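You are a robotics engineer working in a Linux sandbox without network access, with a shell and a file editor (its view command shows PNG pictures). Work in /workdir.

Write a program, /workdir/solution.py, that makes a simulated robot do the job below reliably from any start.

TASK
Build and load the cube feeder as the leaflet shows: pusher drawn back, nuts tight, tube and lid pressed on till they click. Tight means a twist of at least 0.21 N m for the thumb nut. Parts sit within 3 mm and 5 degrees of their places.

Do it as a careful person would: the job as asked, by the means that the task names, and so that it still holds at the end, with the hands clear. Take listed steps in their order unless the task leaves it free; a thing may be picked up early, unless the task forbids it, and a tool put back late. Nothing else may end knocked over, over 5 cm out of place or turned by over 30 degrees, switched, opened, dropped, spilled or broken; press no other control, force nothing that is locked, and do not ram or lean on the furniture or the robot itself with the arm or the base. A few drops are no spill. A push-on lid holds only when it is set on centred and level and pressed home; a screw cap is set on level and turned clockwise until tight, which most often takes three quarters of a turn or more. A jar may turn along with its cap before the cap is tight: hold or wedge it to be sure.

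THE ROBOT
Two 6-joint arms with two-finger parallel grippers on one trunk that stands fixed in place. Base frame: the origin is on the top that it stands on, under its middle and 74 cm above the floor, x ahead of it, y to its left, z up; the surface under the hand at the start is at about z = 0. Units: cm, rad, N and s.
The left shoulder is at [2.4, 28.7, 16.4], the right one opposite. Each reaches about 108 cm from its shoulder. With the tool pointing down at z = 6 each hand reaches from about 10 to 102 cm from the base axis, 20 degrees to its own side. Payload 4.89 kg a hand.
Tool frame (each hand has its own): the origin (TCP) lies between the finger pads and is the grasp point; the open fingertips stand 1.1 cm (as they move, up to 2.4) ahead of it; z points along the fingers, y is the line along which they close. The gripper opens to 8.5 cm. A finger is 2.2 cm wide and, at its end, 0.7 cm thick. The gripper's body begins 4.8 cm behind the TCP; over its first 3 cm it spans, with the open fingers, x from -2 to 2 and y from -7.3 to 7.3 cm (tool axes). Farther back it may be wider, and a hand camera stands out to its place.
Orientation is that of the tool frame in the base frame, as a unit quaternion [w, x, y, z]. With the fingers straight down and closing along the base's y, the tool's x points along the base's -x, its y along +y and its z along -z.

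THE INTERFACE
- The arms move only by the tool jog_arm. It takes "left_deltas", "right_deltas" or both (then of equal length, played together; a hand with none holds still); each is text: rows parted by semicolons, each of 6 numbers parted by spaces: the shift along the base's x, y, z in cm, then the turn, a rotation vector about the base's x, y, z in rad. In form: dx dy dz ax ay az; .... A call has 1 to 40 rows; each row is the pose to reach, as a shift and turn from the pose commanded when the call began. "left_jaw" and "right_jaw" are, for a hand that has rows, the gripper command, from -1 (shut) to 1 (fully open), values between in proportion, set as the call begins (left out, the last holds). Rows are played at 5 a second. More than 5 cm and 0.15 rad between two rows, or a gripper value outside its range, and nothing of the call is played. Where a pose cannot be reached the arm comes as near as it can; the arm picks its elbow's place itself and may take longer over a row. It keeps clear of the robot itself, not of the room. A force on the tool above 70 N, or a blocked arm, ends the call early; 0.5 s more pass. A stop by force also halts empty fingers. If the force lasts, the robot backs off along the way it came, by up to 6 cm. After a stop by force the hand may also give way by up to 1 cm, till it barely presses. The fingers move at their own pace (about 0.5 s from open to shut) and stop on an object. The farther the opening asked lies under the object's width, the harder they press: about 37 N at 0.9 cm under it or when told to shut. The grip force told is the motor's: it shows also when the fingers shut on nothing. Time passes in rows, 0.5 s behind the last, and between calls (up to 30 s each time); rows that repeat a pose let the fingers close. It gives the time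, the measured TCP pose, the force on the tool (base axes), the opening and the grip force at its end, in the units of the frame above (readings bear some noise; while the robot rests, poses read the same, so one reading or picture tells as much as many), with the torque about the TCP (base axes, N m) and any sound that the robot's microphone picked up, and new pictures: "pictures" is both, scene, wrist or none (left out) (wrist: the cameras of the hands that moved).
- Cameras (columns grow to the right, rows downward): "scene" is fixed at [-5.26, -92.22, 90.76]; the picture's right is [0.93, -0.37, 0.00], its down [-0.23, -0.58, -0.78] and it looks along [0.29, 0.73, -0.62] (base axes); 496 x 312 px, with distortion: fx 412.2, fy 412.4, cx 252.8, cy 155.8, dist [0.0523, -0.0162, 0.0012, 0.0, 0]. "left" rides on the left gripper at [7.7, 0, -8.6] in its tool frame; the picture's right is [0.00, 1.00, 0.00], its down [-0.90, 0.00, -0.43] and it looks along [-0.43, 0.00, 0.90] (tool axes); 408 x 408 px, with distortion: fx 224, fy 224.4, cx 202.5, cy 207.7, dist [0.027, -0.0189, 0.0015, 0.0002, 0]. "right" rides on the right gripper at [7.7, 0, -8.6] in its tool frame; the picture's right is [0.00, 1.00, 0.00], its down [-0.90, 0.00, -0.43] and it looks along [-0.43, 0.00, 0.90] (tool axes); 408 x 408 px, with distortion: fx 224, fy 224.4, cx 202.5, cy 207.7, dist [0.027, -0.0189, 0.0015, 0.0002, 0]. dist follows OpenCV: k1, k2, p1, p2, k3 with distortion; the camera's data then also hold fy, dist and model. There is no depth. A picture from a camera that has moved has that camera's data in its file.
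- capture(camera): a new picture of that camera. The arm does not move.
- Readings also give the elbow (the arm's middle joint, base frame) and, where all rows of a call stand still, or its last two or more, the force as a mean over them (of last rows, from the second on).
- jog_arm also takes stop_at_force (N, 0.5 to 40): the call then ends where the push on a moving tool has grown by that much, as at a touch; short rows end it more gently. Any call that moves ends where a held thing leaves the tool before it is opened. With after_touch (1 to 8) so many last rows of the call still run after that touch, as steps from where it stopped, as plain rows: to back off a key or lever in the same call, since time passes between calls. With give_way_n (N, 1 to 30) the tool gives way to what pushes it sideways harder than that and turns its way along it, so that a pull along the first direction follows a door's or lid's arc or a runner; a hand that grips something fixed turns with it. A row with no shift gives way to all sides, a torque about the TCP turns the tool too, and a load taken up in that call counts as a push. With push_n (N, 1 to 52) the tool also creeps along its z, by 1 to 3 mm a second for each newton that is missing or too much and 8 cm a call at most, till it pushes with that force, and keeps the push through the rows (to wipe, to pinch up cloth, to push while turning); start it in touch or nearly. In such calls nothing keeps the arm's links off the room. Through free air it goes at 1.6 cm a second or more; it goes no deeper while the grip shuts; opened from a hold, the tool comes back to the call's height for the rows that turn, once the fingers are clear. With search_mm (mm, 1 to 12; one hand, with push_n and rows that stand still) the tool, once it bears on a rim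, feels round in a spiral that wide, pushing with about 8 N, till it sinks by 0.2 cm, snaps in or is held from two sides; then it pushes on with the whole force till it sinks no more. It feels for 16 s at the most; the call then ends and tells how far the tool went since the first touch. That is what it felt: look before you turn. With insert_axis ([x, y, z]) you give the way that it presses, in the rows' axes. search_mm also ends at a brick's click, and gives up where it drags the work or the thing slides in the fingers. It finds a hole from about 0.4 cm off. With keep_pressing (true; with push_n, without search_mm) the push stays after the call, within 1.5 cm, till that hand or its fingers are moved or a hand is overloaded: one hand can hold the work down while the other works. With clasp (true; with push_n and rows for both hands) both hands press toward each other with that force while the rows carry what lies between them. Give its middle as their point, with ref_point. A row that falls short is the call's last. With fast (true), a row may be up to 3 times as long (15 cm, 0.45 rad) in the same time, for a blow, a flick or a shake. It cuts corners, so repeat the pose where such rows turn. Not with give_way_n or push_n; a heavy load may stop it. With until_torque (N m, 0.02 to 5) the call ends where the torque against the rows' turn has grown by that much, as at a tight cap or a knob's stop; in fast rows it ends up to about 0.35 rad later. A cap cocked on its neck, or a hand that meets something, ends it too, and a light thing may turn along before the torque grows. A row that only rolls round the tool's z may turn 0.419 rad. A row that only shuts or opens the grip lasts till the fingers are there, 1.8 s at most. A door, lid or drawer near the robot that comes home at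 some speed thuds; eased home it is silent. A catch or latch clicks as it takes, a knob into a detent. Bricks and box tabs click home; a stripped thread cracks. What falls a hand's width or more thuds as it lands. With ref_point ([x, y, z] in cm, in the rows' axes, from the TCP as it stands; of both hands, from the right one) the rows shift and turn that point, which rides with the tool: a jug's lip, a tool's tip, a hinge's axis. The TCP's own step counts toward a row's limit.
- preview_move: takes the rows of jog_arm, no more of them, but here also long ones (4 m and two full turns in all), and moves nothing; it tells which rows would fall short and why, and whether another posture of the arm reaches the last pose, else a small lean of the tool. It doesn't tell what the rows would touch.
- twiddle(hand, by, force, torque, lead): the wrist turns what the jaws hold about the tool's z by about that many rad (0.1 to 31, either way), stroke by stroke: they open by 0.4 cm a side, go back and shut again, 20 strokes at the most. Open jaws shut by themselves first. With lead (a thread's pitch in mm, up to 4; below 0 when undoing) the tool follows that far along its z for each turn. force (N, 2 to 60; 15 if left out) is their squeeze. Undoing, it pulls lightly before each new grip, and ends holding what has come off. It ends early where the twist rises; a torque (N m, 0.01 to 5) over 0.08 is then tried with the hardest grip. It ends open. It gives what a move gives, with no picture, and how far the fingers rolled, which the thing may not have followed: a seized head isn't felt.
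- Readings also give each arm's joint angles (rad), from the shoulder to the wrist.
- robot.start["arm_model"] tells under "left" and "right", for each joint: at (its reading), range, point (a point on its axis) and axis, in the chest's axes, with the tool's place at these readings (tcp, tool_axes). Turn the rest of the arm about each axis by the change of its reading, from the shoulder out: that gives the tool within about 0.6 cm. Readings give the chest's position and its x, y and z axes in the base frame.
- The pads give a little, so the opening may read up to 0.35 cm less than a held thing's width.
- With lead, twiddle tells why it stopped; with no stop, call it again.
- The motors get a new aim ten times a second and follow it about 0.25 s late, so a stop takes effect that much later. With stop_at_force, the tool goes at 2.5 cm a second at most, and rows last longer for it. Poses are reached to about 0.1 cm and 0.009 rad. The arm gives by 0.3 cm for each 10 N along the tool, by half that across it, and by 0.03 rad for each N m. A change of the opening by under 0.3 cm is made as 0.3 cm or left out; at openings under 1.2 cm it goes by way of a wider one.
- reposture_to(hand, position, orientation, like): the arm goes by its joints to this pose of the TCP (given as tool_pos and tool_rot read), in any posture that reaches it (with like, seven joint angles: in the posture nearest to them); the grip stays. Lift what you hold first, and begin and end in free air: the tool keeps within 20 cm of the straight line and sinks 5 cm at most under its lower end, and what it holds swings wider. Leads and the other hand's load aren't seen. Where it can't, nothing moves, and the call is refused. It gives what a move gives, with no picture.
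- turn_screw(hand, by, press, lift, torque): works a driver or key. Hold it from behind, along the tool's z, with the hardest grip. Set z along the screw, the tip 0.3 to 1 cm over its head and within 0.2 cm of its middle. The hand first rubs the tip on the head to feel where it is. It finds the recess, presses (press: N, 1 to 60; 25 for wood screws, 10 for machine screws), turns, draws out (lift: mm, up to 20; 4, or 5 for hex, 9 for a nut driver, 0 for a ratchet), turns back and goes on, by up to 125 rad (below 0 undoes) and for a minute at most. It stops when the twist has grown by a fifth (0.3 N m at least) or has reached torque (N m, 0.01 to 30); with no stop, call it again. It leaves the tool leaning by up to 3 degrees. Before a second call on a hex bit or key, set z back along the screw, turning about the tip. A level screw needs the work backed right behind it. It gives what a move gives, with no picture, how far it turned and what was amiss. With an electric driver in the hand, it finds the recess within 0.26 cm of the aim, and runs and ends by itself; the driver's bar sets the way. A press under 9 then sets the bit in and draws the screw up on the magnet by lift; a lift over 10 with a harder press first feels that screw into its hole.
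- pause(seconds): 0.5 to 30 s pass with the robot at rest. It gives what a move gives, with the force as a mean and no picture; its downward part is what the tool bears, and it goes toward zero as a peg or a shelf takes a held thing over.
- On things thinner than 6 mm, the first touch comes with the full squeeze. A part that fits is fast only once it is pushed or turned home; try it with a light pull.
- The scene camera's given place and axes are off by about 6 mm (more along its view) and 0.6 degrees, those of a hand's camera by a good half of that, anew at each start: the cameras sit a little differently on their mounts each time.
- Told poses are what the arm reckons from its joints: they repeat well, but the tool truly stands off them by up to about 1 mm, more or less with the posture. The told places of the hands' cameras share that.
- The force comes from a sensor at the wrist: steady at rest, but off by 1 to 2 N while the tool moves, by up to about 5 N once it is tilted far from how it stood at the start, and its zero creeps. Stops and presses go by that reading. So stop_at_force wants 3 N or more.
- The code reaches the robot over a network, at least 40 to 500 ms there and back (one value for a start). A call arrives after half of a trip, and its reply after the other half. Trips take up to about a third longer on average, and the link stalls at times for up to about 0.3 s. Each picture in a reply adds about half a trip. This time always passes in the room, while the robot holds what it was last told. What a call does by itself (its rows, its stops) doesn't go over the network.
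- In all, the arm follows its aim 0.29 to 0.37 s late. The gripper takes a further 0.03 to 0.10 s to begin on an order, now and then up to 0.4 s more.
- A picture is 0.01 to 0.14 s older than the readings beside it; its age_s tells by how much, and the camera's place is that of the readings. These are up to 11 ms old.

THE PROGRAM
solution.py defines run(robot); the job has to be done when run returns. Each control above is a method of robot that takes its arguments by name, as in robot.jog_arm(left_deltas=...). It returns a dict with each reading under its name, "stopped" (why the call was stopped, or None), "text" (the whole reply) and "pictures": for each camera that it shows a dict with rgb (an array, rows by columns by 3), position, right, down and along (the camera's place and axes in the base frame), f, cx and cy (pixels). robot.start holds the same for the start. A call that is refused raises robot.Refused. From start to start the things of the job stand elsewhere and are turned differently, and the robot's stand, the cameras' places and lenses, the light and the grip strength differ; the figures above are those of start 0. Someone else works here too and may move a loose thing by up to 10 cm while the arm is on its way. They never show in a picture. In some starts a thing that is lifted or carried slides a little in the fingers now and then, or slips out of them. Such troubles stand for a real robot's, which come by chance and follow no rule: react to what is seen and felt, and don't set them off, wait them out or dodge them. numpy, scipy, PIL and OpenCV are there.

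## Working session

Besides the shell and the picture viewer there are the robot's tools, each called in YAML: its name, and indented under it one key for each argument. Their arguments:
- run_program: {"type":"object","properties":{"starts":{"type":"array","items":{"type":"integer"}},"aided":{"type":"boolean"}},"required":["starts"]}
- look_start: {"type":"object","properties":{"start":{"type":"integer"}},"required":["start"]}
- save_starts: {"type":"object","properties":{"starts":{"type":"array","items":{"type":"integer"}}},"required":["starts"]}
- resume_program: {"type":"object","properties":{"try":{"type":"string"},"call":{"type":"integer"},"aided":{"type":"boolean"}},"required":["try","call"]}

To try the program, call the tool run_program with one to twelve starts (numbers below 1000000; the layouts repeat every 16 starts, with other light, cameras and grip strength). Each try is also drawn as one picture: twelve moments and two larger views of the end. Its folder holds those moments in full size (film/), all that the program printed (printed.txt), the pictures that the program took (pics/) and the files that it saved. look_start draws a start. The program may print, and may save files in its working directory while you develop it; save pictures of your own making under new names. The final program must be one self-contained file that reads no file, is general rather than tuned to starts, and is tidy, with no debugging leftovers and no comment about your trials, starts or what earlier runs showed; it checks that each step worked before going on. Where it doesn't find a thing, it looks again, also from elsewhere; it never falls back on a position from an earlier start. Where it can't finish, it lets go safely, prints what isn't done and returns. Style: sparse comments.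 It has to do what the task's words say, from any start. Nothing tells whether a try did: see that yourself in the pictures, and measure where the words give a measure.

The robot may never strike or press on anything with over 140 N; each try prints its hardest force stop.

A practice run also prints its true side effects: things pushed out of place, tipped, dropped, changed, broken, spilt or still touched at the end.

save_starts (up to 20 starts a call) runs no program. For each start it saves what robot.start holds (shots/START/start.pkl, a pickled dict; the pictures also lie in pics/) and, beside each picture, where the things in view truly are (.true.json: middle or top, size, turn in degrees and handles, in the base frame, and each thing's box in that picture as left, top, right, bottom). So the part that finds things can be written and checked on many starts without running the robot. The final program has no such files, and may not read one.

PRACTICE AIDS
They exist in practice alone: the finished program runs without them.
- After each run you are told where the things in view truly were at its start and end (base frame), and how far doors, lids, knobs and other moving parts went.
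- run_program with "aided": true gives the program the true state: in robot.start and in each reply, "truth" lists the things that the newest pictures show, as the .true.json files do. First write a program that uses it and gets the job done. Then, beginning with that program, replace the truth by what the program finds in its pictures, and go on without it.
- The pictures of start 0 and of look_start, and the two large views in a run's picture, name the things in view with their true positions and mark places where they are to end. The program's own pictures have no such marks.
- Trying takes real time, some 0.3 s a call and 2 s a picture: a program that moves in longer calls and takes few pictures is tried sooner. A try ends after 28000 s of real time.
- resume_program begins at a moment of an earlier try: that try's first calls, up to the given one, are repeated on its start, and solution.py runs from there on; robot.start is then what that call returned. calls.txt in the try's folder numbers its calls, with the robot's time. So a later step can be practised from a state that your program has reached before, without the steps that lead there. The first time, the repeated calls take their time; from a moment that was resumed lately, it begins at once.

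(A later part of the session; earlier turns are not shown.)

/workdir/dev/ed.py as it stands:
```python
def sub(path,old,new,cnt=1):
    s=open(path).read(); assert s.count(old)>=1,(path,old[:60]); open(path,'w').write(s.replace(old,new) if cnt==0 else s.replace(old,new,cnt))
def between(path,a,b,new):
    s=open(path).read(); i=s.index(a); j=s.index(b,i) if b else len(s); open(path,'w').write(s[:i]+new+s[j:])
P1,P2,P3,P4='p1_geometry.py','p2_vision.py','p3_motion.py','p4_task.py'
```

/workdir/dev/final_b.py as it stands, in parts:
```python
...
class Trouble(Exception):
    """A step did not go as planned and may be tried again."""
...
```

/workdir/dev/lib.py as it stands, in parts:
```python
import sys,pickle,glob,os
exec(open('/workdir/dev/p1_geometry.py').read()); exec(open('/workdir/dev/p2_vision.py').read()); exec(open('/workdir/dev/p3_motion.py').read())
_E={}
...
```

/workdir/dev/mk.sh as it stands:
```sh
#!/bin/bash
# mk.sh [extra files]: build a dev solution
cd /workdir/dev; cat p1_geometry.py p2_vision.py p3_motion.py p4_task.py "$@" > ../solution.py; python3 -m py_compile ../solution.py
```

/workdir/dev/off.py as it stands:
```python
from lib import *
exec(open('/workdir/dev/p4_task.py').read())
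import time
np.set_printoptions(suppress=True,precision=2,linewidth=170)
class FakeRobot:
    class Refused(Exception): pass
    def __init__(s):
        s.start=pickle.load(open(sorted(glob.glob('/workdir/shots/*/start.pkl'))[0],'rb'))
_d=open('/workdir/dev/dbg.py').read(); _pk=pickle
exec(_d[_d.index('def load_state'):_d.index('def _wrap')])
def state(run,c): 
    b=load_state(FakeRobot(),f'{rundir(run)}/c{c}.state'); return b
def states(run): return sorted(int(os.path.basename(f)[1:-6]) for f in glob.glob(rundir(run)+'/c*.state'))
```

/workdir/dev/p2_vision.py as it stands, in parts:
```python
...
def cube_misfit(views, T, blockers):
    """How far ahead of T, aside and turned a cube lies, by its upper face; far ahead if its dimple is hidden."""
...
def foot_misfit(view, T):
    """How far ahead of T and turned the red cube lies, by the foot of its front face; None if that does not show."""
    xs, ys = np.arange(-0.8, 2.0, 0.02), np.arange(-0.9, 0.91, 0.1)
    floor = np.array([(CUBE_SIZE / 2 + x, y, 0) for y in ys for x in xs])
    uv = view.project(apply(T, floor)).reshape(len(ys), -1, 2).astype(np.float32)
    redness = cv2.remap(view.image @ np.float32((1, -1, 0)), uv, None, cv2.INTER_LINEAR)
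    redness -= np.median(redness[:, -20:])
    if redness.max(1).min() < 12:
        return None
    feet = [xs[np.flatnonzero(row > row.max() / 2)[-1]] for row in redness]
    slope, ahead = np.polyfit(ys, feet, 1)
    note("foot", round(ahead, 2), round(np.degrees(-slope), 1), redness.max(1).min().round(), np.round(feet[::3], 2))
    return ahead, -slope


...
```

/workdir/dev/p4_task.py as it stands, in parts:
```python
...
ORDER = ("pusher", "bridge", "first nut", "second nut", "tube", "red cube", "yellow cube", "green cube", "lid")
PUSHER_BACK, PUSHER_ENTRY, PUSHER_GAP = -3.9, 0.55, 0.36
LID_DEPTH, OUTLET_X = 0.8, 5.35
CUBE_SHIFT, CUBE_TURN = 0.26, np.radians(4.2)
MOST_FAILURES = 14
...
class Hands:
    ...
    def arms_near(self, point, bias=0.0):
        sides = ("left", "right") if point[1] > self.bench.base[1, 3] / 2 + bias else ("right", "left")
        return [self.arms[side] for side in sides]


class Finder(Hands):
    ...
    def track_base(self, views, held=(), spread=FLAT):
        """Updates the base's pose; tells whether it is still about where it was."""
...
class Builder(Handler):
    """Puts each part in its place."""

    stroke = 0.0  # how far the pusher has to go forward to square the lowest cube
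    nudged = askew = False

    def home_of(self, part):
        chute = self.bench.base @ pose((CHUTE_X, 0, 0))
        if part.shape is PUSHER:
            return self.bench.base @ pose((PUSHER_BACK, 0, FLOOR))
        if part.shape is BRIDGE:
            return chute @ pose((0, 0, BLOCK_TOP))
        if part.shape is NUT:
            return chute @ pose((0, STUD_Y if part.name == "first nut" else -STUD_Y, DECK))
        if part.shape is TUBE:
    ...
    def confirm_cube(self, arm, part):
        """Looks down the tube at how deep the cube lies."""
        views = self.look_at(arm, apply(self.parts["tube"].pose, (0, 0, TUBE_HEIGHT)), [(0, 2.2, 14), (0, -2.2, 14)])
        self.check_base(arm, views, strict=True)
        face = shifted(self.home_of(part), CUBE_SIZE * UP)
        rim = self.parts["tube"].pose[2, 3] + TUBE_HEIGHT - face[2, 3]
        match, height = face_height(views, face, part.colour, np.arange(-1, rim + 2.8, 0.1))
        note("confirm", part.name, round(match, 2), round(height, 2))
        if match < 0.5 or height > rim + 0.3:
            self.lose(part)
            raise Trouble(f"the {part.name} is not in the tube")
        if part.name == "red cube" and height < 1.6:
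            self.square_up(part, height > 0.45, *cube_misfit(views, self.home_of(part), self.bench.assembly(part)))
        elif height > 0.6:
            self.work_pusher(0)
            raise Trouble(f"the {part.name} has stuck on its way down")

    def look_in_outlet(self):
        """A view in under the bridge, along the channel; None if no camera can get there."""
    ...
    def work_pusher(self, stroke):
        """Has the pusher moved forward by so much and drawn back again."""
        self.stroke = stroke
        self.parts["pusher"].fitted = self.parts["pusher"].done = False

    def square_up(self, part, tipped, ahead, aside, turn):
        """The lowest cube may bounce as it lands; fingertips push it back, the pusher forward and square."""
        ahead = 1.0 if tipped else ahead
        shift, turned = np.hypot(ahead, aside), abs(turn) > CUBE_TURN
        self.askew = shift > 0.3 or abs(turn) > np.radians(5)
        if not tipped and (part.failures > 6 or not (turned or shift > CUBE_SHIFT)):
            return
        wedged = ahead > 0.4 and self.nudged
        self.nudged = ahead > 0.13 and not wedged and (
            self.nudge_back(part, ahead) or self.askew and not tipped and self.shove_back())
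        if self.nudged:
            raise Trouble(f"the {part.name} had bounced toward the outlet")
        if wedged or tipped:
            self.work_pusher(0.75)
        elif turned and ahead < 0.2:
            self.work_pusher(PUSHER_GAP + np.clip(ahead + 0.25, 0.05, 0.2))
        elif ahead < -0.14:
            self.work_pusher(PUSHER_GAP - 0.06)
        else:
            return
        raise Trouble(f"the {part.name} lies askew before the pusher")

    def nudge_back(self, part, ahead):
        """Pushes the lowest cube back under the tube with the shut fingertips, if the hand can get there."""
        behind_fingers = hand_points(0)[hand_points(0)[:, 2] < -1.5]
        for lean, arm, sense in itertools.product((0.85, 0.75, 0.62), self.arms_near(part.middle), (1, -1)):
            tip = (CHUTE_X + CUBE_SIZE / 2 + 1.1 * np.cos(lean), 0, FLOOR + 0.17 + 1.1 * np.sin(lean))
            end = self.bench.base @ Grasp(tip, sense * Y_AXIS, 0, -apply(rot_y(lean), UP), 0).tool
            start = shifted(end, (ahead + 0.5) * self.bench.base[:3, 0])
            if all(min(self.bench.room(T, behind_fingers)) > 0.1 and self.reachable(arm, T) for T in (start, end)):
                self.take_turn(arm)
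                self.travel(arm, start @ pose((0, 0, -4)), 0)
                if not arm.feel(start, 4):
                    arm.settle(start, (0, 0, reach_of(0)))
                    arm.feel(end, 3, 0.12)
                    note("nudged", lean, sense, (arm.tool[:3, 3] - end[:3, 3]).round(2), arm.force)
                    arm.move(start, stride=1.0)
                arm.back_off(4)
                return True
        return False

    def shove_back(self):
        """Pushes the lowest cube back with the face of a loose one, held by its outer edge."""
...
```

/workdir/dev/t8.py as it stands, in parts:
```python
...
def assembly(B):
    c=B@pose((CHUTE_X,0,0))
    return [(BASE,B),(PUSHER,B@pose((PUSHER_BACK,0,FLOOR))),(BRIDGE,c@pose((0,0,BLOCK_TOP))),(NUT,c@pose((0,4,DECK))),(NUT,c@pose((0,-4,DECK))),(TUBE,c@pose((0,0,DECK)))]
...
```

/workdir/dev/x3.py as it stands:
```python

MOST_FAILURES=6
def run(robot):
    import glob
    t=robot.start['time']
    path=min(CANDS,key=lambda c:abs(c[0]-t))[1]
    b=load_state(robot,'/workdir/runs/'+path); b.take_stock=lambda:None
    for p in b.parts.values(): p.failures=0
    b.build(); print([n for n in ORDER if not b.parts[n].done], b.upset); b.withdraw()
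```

View /workdir/m.png

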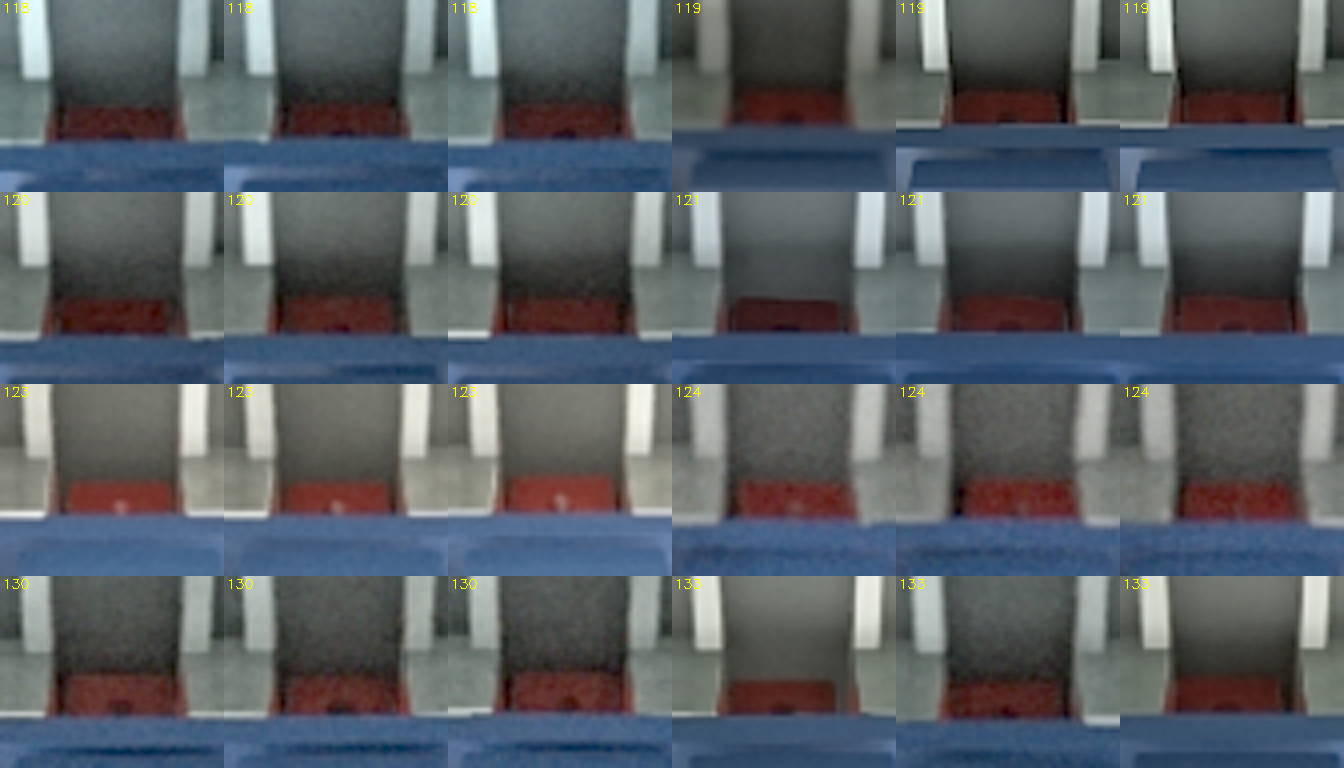

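```bash
cd /workdir/dev; python3 - <<'E'
from ed import *
P2='/workdir/dev/p2_vision.py'
sub(P2,'''    slope, ahead = np.polyfit(ys, feet, 1)
''','''    slope, ahead = np.polyfit(ys, feet, 1) + (0, 0.07)  # the edge is rounded
''')
sub(P4,'''    stroke = 0.0  # how far the pusher has to go forward to square the lowest cube
    nudged = askew = False
''','''    stroke = 0.0  # how far the pusher has to go forward to square the lowest cube
    aside = 0.0  # how far that cube lies from the channel's middle
    nudged = askew = False
''')
sub(P4,'''            self.square_up(part, height > 0.45, *cube_misfit(views, self.home_of(part), self.bench.assembly(part)))
        elif height > 0.6:
            self.work_pusher(0)
            raise Trouble(f"the {part.name} has stuck on its way down")
''','''            ahead, self.aside, turn = cube_misfit(views, self.home_of(part), self.bench.assembly(part))
            self.square_up(part, height > 0.45, ahead, turn)
        elif height > 0.6:
            self.work_pusher(0)
            raise Trouble(f"the {part.name} has stuck on its way down")
        else:  # its fall may have shifted the lowest one
            view = self.look_in_outlet()
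            misfit = view and self.track_base([view]) and foot_misfit(view, self.home_of(self.parts["red cube"]))
            if misfit:
                self.square_up(part, False, *misfit)
''')
s=open(P4).read()
a=s.index('    def square_up('); b=s.index('    def nudge_back(')
s=s[:a]+'''    def square_up(self, newest, tipped, ahead, turn):
        """Sets the lowest cube right: fingertips push it back, the pusher forward and square."""
        ahead = 1.0 if tipped else ahead
        shift, turned = np.hypot(ahead, self.aside), abs(turn) > CUBE_TURN
        self.askew = shift > 0.3 or abs(turn) > np.radians(5)
        wedged, self.nudged = ahead > 0.4 and self.nudged, False
        if not tipped and (newest.failures > 6 or not (turned or shift > CUBE_SHIFT)):
            return
        if ahead > 0.13 and not wedged and (self.nudge_back(ahead) or ahead > 0.2 and not tipped and self.shove_back()):
            self.nudged = True
            raise Trouble("the red cube had bounced toward the outlet")
        if wedged or tipped:
            self.work_pusher(0.75)
        elif turned and ahead < 0.2:
            self.work_pusher(PUSHER_GAP + np.clip(ahead + 0.25, 0.05, 0.2))
        elif ahead < -0.14:
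            self.work_pusher(PUSHER_GAP - 0.06)
        else:
            return
        raise Trouble("the red cube lies askew before the pusher")

'''+s[b:]
open(P4,'w').write(s)
sub(P4,"def nudge_back(self, part, ahead):","def nudge_back(self, ahead):")
sub(P4,'''        for lean, arm, sense in itertools.product((0.85, 0.75, 0.62), self.arms_near(part.middle), (1, -1)):''','''        arms = self.arms_near(self.parts["red cube"].middle)
        for lean, arm, sense in itertools.product((0.85, 0.75, 0.62), arms, (1, -1)):''')
sub(P4,"CUBE_SHIFT, CUBE_TURN = 0.26,","CUBE_SHIFT, CUBE_TURN = 0.25,")
E
for r in 119 120 123 124 130; do echo == $r; python3 - <<E
from off import *
r='/workdir/runs/046_start$r'
calls={int(l.split()[0]):l.split()[1] for l in open(r+'/calls.txt') if l.split()[0].isdigit()}
for c in states(r)[-22:]:
    b=state(r,c); print(c,calls.get(c),[n for n in ORDER[5:] if b.parts[n].fitted and not b.parts[n].done], b.busy.part and b.busy.part.name, end=' ; ')
print()
E
done; head -3 /workdir/runs/046_start119/calls.txt
```

```text
== 119
258 571.5 [] red cube ; 273 596.1 [] red cube ; 276 600.5 [] red cube ; 281 608.4 ['red cube'] None ; 285 612.1 ['red cube'] None ; 286 613.9 ['red cube'] None ; 298 642.5 ['red cube'] pusher ; 304 651.4 ['red cube'] None ; 308 657.8 ['red cube'] None ; 314 671.5 [] None ; 328 699.6 [] yellow cube ; 334 707.1 [] yellow cube ; 339 715.2 ['yellow cube'] None ; 345 725.4 [] None ; 358 751.3 [] green cube ; 361 756.0 [] green cube ; 366 763.9 ['green cube'] None ; 372 774.0 [] None ; 384 798.2 [] lid ; 387 804.3 [] lid ; 394 820.6 ['lid'] None ; 398 824.7 [] None ; 
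== 120
220 576.3 [] tube ; 223 582.4 [] tube ; 230 598.1 [] None ; 234 603.3 [] None ; 238 610.5 [] None ; 251 636.3 [] red cube ; 259 650.2 [] red cube ; 264 659.9 ['red cube'] None ; 270 672.0 [] None ; 282 698.0 [] yellow cube ; 285 703.6 [] yellow cube ; 290 713.2 ['yellow cube'] None ; 296 725.2 [] None ; 308 752.7 [] green cube ; 314 762.5 [] green cube ; 319 771.9 ['green cube'] None ; 325 783.8 [] None ; 337 814.4 [] lid ; 353 844.8 [] lid ; 358 854.5 [] lid ; 363 864.5 ['lid'] None ; 367 869.7 [] None ; 
== 123
245 516.6 [] tube ; 248 521.3 [] tube ; 253 529.6 [] None ; 257 533.6 [] None ; 261 538.6 [] None ; 274 559.3 [] red cube ; 278 568.1 [] red cube ; 283 575.7 ['red cube'] None ; 289 582.0 [] None ; 301 600.0 [] yellow cube ; 305 605.3 [] yellow cube ; 310 613.3 ['yellow cube'] None ; 316 619.5 [] None ; 329 642.7 [] green cube ; 346 667.7 [] green cube ; 350 673.2 [] green cube ; 355 680.9 ['green cube'] None ; 361 687.2 [] None ; 373 708.1 [] lid ; 379 716.0 [] lid ; 386 729.0 ['lid'] None ; 390 732.9 [] None ; 
== 124
216 533.2 [] None ; 228 557.2 [] red cube ; 232 564.7 [] red cube ; 237 573.1 ['red cube'] None ; 241 578.5 ['red cube'] None ; 242 580.7 ['red cube'] None ; 253 604.4 ['red cube'] pusher ; 261 617.9 ['red cube'] None ; 265 626.3 ['red cube'] None ; 271 636.4 [] None ; 283 659.9 [] yellow cube ; 289 670.1 [] yellow cube ; 294 679.6 ['yellow cube'] None ; 300 689.3 [] None ; 312 712.2 [] green cube ; 319 722.7 [] green cube ; 324 732.2 ['green cube'] None ; 330 741.7 [] None ; 342 767.4 [] lid ; 345 774.6 [] lid ; 352 790.5 ['lid'] None ; 356 796.3 [] None ; 
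== 130
202 475.7 [] tube ; 206 481.8 [] tube ; 212 493.1 [] None ; 216 498.0 [] None ; 220 504.6 [] None ; 232 528.1 [] red cube ; 235 534.0 [] red cube ; 240 542.4 ['red cube'] None ; 247 557.9 [] None ; 260 586.1 [] yellow cube ; 263 591.3 [] yellow cube ; 268 599.3 ['yellow cube'] None ; 275 614.7 [] None ; 288 642.5 [] green cube ; 295 652.6 [] green cube ; 300 660.9 ['green cube'] None ; 307 676.2 [] None ; 320 708.5 [] lid ; 335 738.1 [] lid ; 340 746.1 [] lid ; 345 755.5 ['lid'] None ; 349 760.4 [] None ; 
1 1.6 s jog_arm
2 4.2 s jog_arm
3 7.0 s jog_arm
```

```bash
cd /workdir/dev; cat > x4.py <<'E'
CANDS=[(715.2,'046_start119/c339.state'),(771.9,'046_start120/c319.state'),(732.2,'046_start124/c324.state'),(660.9,'046_start130/c300.state')]
_FORCE={715.2:(0.31,0),771.9:(-0.28,0),732.2:(0.3,0),660.9:(0.09,0.1)}
_fm=foot_misfit; _once=[1]
def foot_misfit(v,T):
    r=_fm(v,T)
    if _once:
        _once.pop(); return _FORCE[min(_FORCE,key=lambda t:abs(t+8-_T[0]))]
    return r
E
./mk.sh dbg.py x1.py x4.py x3.py
```

```text
(no output)
```

resume_program:
  try: "046_start119"
  call: 339

```text
start 119: the program ran to its end; ended at 897 s after 97 calls; force stops 0; side effects: none; picture: runs/047_start119/film.png
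truly, at the start (base frame, cm): feeder base middle [42.4, -5.4, 3.8], turned -5.0 degrees; pusher middle [42.4, 21.8, 3.7], turned 83.0 degrees; bridge plate middle [23.5, 1.5, 2.0], turned 175.0 degrees; test cube middle [22.1, -30.2, 1.3], turned -3.0 degrees; test cube middle [34.8, -22.6, 2.5], turned 73.0 degrees; test cube middle [28.3, -11.6, 2.5], turned -170.0 degrees; thumb nut middle [27.7, 25.5, 0.8], turned 50.0 degrees; thumb nut middle [36.2, 26.4, 0.8], turned -37.0 degrees; cube tube middle [47.2, -17.4, 4.5], turned -42.0 degrees; tube lid middle [43.7, -31.8, 2.5], turned -146.0 degrees; feeder leaflet middle [62.7, -5.4, 13.3], turned -90.0 degrees; blue plug middle [54.2, 32.7, 0.7], turned -15.0 degrees; blue plug middle [50.8, 32.7, 0.7], turned -176.0 degrees; green plug middle [47.2, 32.7, 0.7], turned -5.0 degrees; green plug middle [43.7, 32.7, 0.7], turned -64.0 degrees; feeder kit board middle [37.0, -5.0, 0.6], turned -90.0 degrees
truly, at the end (base frame, cm): feeder base middle [42.4, -5.3, 3.8], turned -5.0 degrees; pusher middle [38.5, -4.9, 4.7], turned -5.0 degrees; bridge plate middle [43.6, -5.4, 5.8], turned 175.0 degrees; test cube middle [43.6, -5.3, 3.5], turned -5.0 degrees; test cube middle [43.6, -5.5, 6.0], turned 86.0 degrees; test cube middle [43.6, -5.4, 8.4], turned 173.0 degrees; thumb nut middle [44.0, -1.4, 6.4], turned 11.0 degrees; thumb nut middle [43.3, -9.4, 6.4], turned -20.0 degrees; cube tube middle [43.6, -5.4, 9.0], turned -4.0 degrees; tube lid middle [43.6, -5.4, 12.8], turned 176.0 degrees; white lead middle [38.5, 44.5, 0.2]; green lead middle [45.5, 44.5, 0.2]; red lead middle [31.5, 44.5, 0.2]; white plug middle [40.2, 32.7, 0.7], turned -5.0 degrees; white plug middle [36.7, 32.7, 0.7], turned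 -64.0 degrees; green plug middle [43.7, 32.7, 0.7], turned -64.0 degrees
Setback: the red cube had bounced toward the outlet.
[] None
```

resume_program:
  try: "046_start120"
  call: 319

```text
start 120: the program ran to its end; ended at 953 s after 82 calls; force stops 0; side effects: none; picture: runs/048_start120/film.png
truly, at the start (base frame, cm): feeder base middle [33.5, 0.4, 3.8], turned -19.0 degrees; pusher middle [32.9, 32.8, 1.4], turned 161.0 degrees; bridge plate middle [45.8, 26.3, 2.1], turned 68.0 degrees; test cube middle [36.5, -26.7, 2.5], turned -135.0 degrees; test cube middle [34.0, -14.5, 2.5], turned -98.0 degrees; test cube middle [49.6, -26.7, 2.5], turned 72.0 degrees; thumb nut middle [23.1, 21.7, 1.3], turned -74.0 degrees; thumb nut middle [45.2, 16.5, 2.0], turned 75.0 degrees; cube tube middle [49.2, -8.2, 4.5], turned -175.0 degrees; tube lid middle [23.2, -21.8, 2.3], turned -59.0 degrees; feeder leaflet middle [63.3, 1.2, 13.3], turned -91.0 degrees; blue plug middle [54.2, 37.7, 0.7], turned -15.0 degrees; blue plug middle [50.8, 37.7, 0.7], turned -176.0 degrees; green plug middle [47.2, 37.7, 0.7], turned -5.0 degrees; green plug middle [43.8, 37.7, 0.7], turned -64.0 degrees; blue lead middle [52.5, 49.5, 0.2]
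truly, at the end (base frame, cm): feeder base middle [33.4, 0.4, 3.8], turned -19.0 degrees; pusher middle [29.8, 1.7, 4.7], turned -19.0 degrees; bridge plate middle [34.5, 0.1, 5.8], turned 161.0 degrees; test cube middle [34.7, 0.2, 6.0], turned -108.0 degrees; test cube middle [34.5, 0.1, 8.4], turned 75.0 degrees; thumb nut middle [33.3, -3.7, 6.4], turned -126.0 degrees; thumb nut middle [35.9, 3.8, 6.4], turned 27.0 degrees; cube tube middle [34.5, 0.1, 9.0], turned 162.0 degrees; tube lid middle [34.5, 0.1, 12.8], turned -109.0 degrees; green t-shirt middle [34.0, -54.3, 2.5], its own corners (two of the hem, then the upper outer ends) [[37.8, -55.8, 0.2], [33.7, -50.9, 3.9], [31.8, -43.6, 1.8], [39.2, -64.8, 0.1]], the middle of its top edge [22.1, -49.0, 0.5], 23% lying open; white plug middle [40.2, 37.7, 0.7], turned -4.0 degrees; white plug middle [36.8, 37.7, 0.7], turned -167.0 degrees; green plug middle [43.8, 37.7, 0.7], turned -64.0 degrees; white lead middle [38.5, 49.5, 0.2]; red plug middle [33.2, 37.7, 0.7], turned -4.0 degrees; green lead middle [45.5, 49.4, 0.2]
Setback: the red cube lies askew before the pusher.
[] None
```

resume_program:
  try: "046_start124"
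  call: 324

```text
start 124: the program ran to its end; ended at 836 s after 48 calls; force stops 0; side effects: none; picture: runs/049_start124/film.png
truly, at the start (base frame, cm): feeder base middle [40.2, -2.0, 3.8], turned 146.0 degrees; pusher middle [45.3, 22.2, 3.7], turned 123.0 degrees; bridge plate middle [27.1, 27.7, 2.1], turned -118.0 degrees; test cube middle [20.1, -12.8, 1.3], turned -139.0 degrees; test cube middle [41.7, -20.0, 2.5], turned 111.0 degrees; test cube middle [24.7, -3.9, 2.5], turned -77.0 degrees; thumb nut middle [26.9, 7.8, 2.0], turned 13.0 degrees; thumb nut middle [44.9, 13.7, 2.0], turned -167.0 degrees; cube tube middle [47.3, -15.5, 4.5], turned 160.0 degrees; tube lid middle [35.6, -26.0, 2.5], turned 18.0 degrees; feeder leaflet middle [62.4, 0.7, 13.3], turned -89.0 degrees; blue plug middle [54.2, 37.7, 0.7], turned -15.0 degrees; blue plug middle [50.8, 37.7, 0.7], turned -176.0 degrees; green plug middle [47.2, 37.7, 0.7], turned -5.0 degrees; feeder kit board middle [37.0, 0.0, 0.6], turned -90.0 degrees; green plug middle [43.8, 37.7, 0.7], turned -64.0 degrees
truly, at the end (base frame, cm): feeder base middle [40.3, -2.0, 3.8], turned 146.0 degrees; pusher middle [43.4, -4.2, 4.7], turned 146.0 degrees; bridge plate middle [39.3, -1.3, 5.8], turned -34.0 degrees; test cube middle [39.3, -1.5, 6.0], turned 56.0 degrees; test cube middle [39.4, -1.3, 8.4], turned -125.0 degrees; thumb nut middle [37.0, -4.6, 6.4], turned -17.0 degrees; thumb nut middle [41.5, 2.0, 6.4], turned 162.0 degrees; cube tube middle [39.3, -1.3, 9.0], turned 146.0 degrees; green t-shirt middle [34.0, -54.3, 2.5], its own corners (two of the hem, then the upper outer ends) [[37.8, -55.8, 0.2], [33.7, -50.9, 3.9], [31.8, -43.6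, 1.8], [39.2, -64.8, 0.1]], the middle of its top edge [22.1, -49.0, 0.5], 23% lying open; white plug middle [40.2, 37.7, 0.7], turned -5.0 degrees; white plug middle [36.8, 37.7, 0.7], turned -64.0 degrees; green plug middle [43.8, 37.7, 0.7], turned -64.0 degrees; white lead middle [38.5, 49.4, 0.2]; green lead middle [45.5, 49.4, 0.2]; red plug middle [33.2, 37.7, 0.7], turned -4.0 degrees; green plug middle [47.2, 37.7, 0.7], turned -5.0 degrees
Setback: the red cube had bounced toward the outlet.
[] None
```

resume_program:
  try: "046_start130"
  call: 300

```text
start 130: the program ran to its end; ended at 829 s after 81 calls; force stops 0; side effects: none; picture: runs/050_start130/film.png
truly, at the start (base frame, cm): feeder base middle [28.7, -5.6, 3.8], turned 26.0 degrees; pusher middle [44.4, 22.0, 3.7], turned -37.0 degrees; bridge plate middle [26.4, 18.2, 2.1], turned 23.0 degrees; test cube middle [47.9, -30.5, 2.5], turned -106.0 degrees; test cube middle [38.4, -20.6, 2.5], turned -61.0 degrees; test cube middle [40.7, -28.7, 2.5], turned 106.0 degrees; thumb nut middle [40.7, 15.1, 2.0], turned -73.0 degrees; thumb nut middle [34.8, 12.5, 2.0], turned -64.0 degrees; cube tube middle [46.8, -8.3, 4.5], turned -3.0 degrees; tube lid middle [23.5, -19.5, 2.2], turned 138.0 degrees; feeder leaflet middle [63.0, -5.0, 13.3], turned -90.0 degrees; blue plug middle [50.8, 32.7, 0.7], turned -176.0 degrees; blue plug middle [54.2, 32.7, 0.7], turned -15.0 degrees; green plug middle [47.2, 32.7, 0.7], turned -5.0 degrees; green plug middle [43.8, 32.7, 0.7], turned -64.0 degrees; white plug middle [40.2, 32.7, 0.7], turned -5.0 degrees
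truly, at the end (base frame, cm): feeder base middle [28.7, -5.6, 3.8], turned 27.0 degrees; pusher middle [25.2, -7.4, 4.7], turned 26.0 degrees; bridge plate middle [29.7, -5.2, 5.8], turned 27.0 degrees; test cube middle [29.9, -5.1, 3.5], turned -64.0 degrees; test cube middle [29.8, -5.2, 5.9], turned -63.0 degrees; test cube middle [29.9, -5.2, 8.4], turned 117.0 degrees; thumb nut middle [31.5, -8.7, 6.4], turned -141.0 degrees; thumb nut middle [27.9, -1.5, 6.4], turned -159.0 degrees; cube tube middle [29.7, -5.2, 9.0], turned 27.0 degrees; tube lid middle [29.7, -5.2, 12.8], turned -153.0 degrees; white lead middle [38.5, 44.4, 0.2]; green lead middle [45.5, 44.4, 0.2]; white plug middle [40.2, 32.7, 0.7], turned -5.0 degrees; white plug middle [36.8, 32.7, 0.7], turned -64.0 degrees; green plug middle [43.8, 32.7, 0.7], turned -64.0 degrees; green t-shirt middle [34.0, -59.3, 2.5], its own corners (two of the hem, then the upper outer ends) [[37.8, -60.8, 0.2], [33.7, -55.9, 3.9], [31.8, -48.6, 1.8], [39.2, -69.8, 0.1]], the middle of its top edge [22.1, -54.0, 0.5], 23% lying open
Setback: the red cube lies askew before the pusher.
[] None
```

```bash
cd /workdir; for r in runs/047_* runs/048_* runs/049_* runs/050_*; do echo == $r; grep -h "foot\|TROUBLE\|nudged\|shoved\|stroke\|drawn back\|  > \|confirm" $r/log.txt | cut -c1-170; done
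```

```text
== runs/047_start119
[c4 v1 718s] confirm yellow cube 0.97 0.1
[c6 v2 725s] foot 0.23 -1.7 26.0 [0.12 0.12 0.16 0.2  0.2  0.16 0.16]
[c24 v7 765s] shoved [ 3.66 -0.    1.06] [ 0.7 -1.1 -0.5]
[c31 v8 778s] TROUBLE Trouble('the red cube had bounced toward the outlet')
[c36 v10 783s] confirm yellow cube 0.99 0.1
[c38 v11 790s] foot -0.02 0.2 16.0 [-0.1  -0.08 -0.08 -0.08 -0.1  -0.1  -0.08]
[c63 v18 832s] confirm green cube 0.98 0.1
[c65 v19 838s] foot 0.05 1.1 22.0 [ 0.   -0.02 -0.02  0.   -0.02 -0.04 -0.04]
[c84 v24 873s]    > jog_arm  {'heard': 'snap'} [43.67 -5.44 14.41] [-1.   0.2  8.4]
[c92 v26 884s] confirm lid 0.62 0.92 [-0.03  0.02  0.1 ] [0.2 0.3]
[c96 v28 891s] confirm pusher 0.72 0.8 [-0.01  0.05  0.  ] [0.  0.4]
== runs/048_start120
[c4 v1 776s] confirm green cube 0.99 0.1
[c6 v2 783s] foot -0.11 0.3 30.0 [-0.18 -0.18 -0.16 -0.18 -0.18 -0.18 -0.18]
[c6 v2 783s] TROUBLE Trouble('the red cube lies askew before the pusher')
[c22 v6 823s] stroke 0.3 -0.01 [-3.7  -0.02  1.04] [0.1 0.5 0.5]
[c23 v6 826s] drawn back [-3.96  0.06  0.98] [ 1.2 -0.4  1.3]
[c29 v8 836s] confirm pusher 0.76 0.81 [0.01 0.01 0.  ] [0.  0.8]
[c33 v10 843s] confirm green cube 0.99 -0.1
[c36 v11 855s] foot -0.07 -1.2 36.0 [-0.18 -0.16 -0.14 -0.12 -0.14 -0.14 -0.16]
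[c70 v20 929s]    > jog_arm  {'heard': 'snap'} [34.64  0.06 13.86] [-5.  -4.4 27.1]
[c77 v22 939s] confirm lid 0.73 0.94 [-0.08 -0.01  0.11] [ 2.4 -0.4]
[c81 v24 946s] confirm pusher 0.73 0.82 [0.01 0.01 0.  ] [0.  0.9]
== runs/049_start124
[c4 v1 737s] confirm green cube 0.98 -0.0
[c6 v2 741s] foot 0.1 0.3 40.0 [0.   0.04 0.02 0.04 0.06 0.   0.  ]
[c9 v2 756s] nudged 0.85 1 [-0.1   0.13  0.  ] [-2.2  0.7 -0.4]
[c11 v2 759s] TROUBLE Trouble('the red cube had bounced toward the outlet')
[c16 v4 769s] confirm green cube 0.99 0.2
[c18 v5 774s] foot 0.07 1.4 42.0 [ 0.    0.02  0.04  0.02 -0.02  0.   -0.04]
[c36 v10 814s]    > jog_arm  {'heard': 'snap'} [39.22 -1.31 13.88] [-4.5 -1.5 26.8]
[c43 v12 825s] confirm lid 0.71 0.93 [ 0.06 -0.03  0.04] [1.6 0.1]
[c47 v14 831s] confirm pusher 0.7 0.77 [-0.02  0.04 -0.  ] [0. 0.]
== runs/050_start130
[c4 v1 665s] confirm green cube 0.99 0.2
[c7 v2 676s] foot 0.11 -0.2 32.0 [0.02 0.04 0.04 0.06 0.04 0.06 0.02]
[c7 v2 676s] TROUBLE Trouble('the red cube lies askew before the pusher')
[c22 v6 709s] stroke 0.56 0.05 [-3.37  0.03  0.98] [-1.3  0.3 -0.3]
[c23 v6 711s] drawn back [-3.88  0.    0.99] [0.9 1.  0.3]
[c29 v8 719s] confirm pusher 0.82 0.79 [ 0.01 -0.01 -0.  ] [ 0.  -0.1]
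[c33 v10 724s] confirm green cube 0.99 -0.0
[c35 v11 731s] foot 0.21 -0.2 35.0 [0.1  0.14 0.16 0.14 0.12 0.14 0.16]
[c69 v20 804s]    > jog_arm  {'heard': 'snap'} [29.75 -5.15 14.32] [-4.7 -3.9 26.5]
[c76 v22 814s] confirm lid 0.67 0.95 [-0.06 -0.01  0.11] [0.7 0.2]
[c80 v24 821s] confirm pusher 0.76 0.82 [ 0.03 -0.03 -0.  ] [ 0.  -0.3]
```

```bash
cd /workdir/dev; sed -i 's/if redness.max(1).min() < 12:/if redness.max(1).min() < 10:/' p2_vision.py; python3 final.py; cp ../solution.py final_c.py; python3 -m pyflakes ../solution.py 2>&1 | head; diff final_b.py final_c.py; awk 'length>125' ../solution.py | wc -l
```

```text
2273 lines; long: []
once: [] [] []
python3.13: No module named pyflakes
773a774,787
> def foot_misfit(view, T):
>     """How far ahead of T and turned the red cube lies, by the foot of its front face; None if that does not show."""
>     xs, ys = np.arange(-0.8, 2.0, 0.02), np.arange(-0.9, 0.91, 0.1)
>     floor = np.array([(CUBE_SIZE / 2 + x, y, 0) for y in ys for x in xs])
>     uv = view.project(apply(T, floor)).reshape(len(ys), -1, 2).astype(np.float32)
>     redness = cv2.remap(view.image @ np.float32((1, -1, 0)), uv, None, cv2.INTER_LINEAR)
>     redness -= np.median(redness[:, -20:])
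>     if redness.max(1).min() < 10:
>         return None
>     feet = [xs[np.flatnonzero(row > row.max() / 2)[-1]] for row in redness]
>     slope, ahead = np.polyfit(ys, feet, 1) + (0, 0.07)  # the edge is rounded
>     return ahead, -slope
> 
> 
1279c1293
< CUBE_SHIFT, CUBE_TURN = 0.26, np.radians(4.2)
---
> CUBE_SHIFT, CUBE_TURN = 0.25, np.radians(4.2)
1282a1297
> OUTLET_VIEWS = ((16, 18), (15, 20), (15, 22), (14, 21))
1804a1820
>     aside = 0.0  # how far that cube lies from the channel's middle
2078c2094,2095
<             self.square_up(part, height > 0.45, *cube_misfit(views, self.home_of(part), self.bench.assembly(part)))
---
>             ahead, self.aside, turn = cube_misfit(views, self.home_of(part), self.bench.assembly(part))
>             self.square_up(part, height > 0.45, ahead, turn)
2081a2099,2116
>         else:  # its fall may have shifted the lowest one
>             view = self.look_in_outlet()
>             misfit = view and self.track_base([view]) and foot_misfit(view, self.home_of(self.parts["red cube"]))
>             if misfit:
>                 self.square_up(part, False, *misfit)
> 
>     def look_in_outlet(self):
>         """A view in under the bridge, along the channel; None if no camera can get there."""
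>         base = self.bench.base
>         arms = sorted(self.arms.values(), key=lambda arm: arm is not self.busy)
>         for (ahead, height), turn, arm in itertools.product(OUTLET_VIEWS, (0, 1.05, -1.05), arms):
>             R = placed(base, 0) @ rot_z(PI + turn) @ DOWN
>             T = placed(R, apply(base, (ahead, 0, height)) - apply(R, CAMERA[:3, 3]))
>             if min(self.bench.room(T, self.outline(arm, 0, FULL_OPEN))) > 1.0 and arm.solve(T) is not None:
>                 self.take_turn(arm)
>                 self.travel(arm, T, FULL_OPEN)
>                 return arm.look()
>         return None
2088,2089c2123,2124
<     def square_up(self, part, tipped, ahead, aside, turn):
<         """The lowest cube may bounce as it lands; fingertips push it back, the pusher forward and square."""
---
>     def square_up(self, newest, tipped, ahead, turn):
>         """Sets the lowest cube right: fingertips push it back, the pusher forward and square."""
2091c2126
<         shift, turned = np.hypot(ahead, aside), abs(turn) > CUBE_TURN
---
>         shift, turned = np.hypot(ahead, self.aside), abs(turn) > CUBE_TURN
2093c2128,2129
<         if not tipped and (part.failures > 6 or not (turned or shift > CUBE_SHIFT)):
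---
>         wedged, self.nudged = ahead > 0.4 and self.nudged, False
>         if not tipped and (newest.failures > 6 or not (turned or shift > CUBE_SHIFT)):
2095,2099c2131,2133
<         wedged = ahead > 0.4 and self.nudged
<         self.nudged = ahead > 0.13 and not wedged and (
<             self.nudge_back(part, ahead) or self.askew and not tipped and self.shove_back())
<         if self.nudged:
<             raise Trouble(f"the {part.name} had bounced toward the outlet")
---
>         if ahead > 0.13 and not wedged and (self.nudge_back(ahead) or ahead > 0.2 and not tipped and self.shove_back()):
>             self.nudged = True
>             raise Trouble("the red cube had bounced toward the outlet")
2108c2142
<         raise Trouble(f"the {part.name} lies askew before the pusher")
---
>         raise Trouble("the red cube lies askew before the pusher")
2110c2144
<     def nudge_back(self, part, ahead):
---
>     def nudge_back(self, ahead):
2113c2147,2148
<         for lean, arm, sense in itertools.product((0.85, 0.75, 0.62), self.arms_near(part.middle), (1, -1)):
---
>         arms = self.arms_near(self.parts["red cube"].middle)
>         for lean, arm, sense in itertools.product((0.85, 0.75, 0.62), arms, (1, -1)):
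0
```

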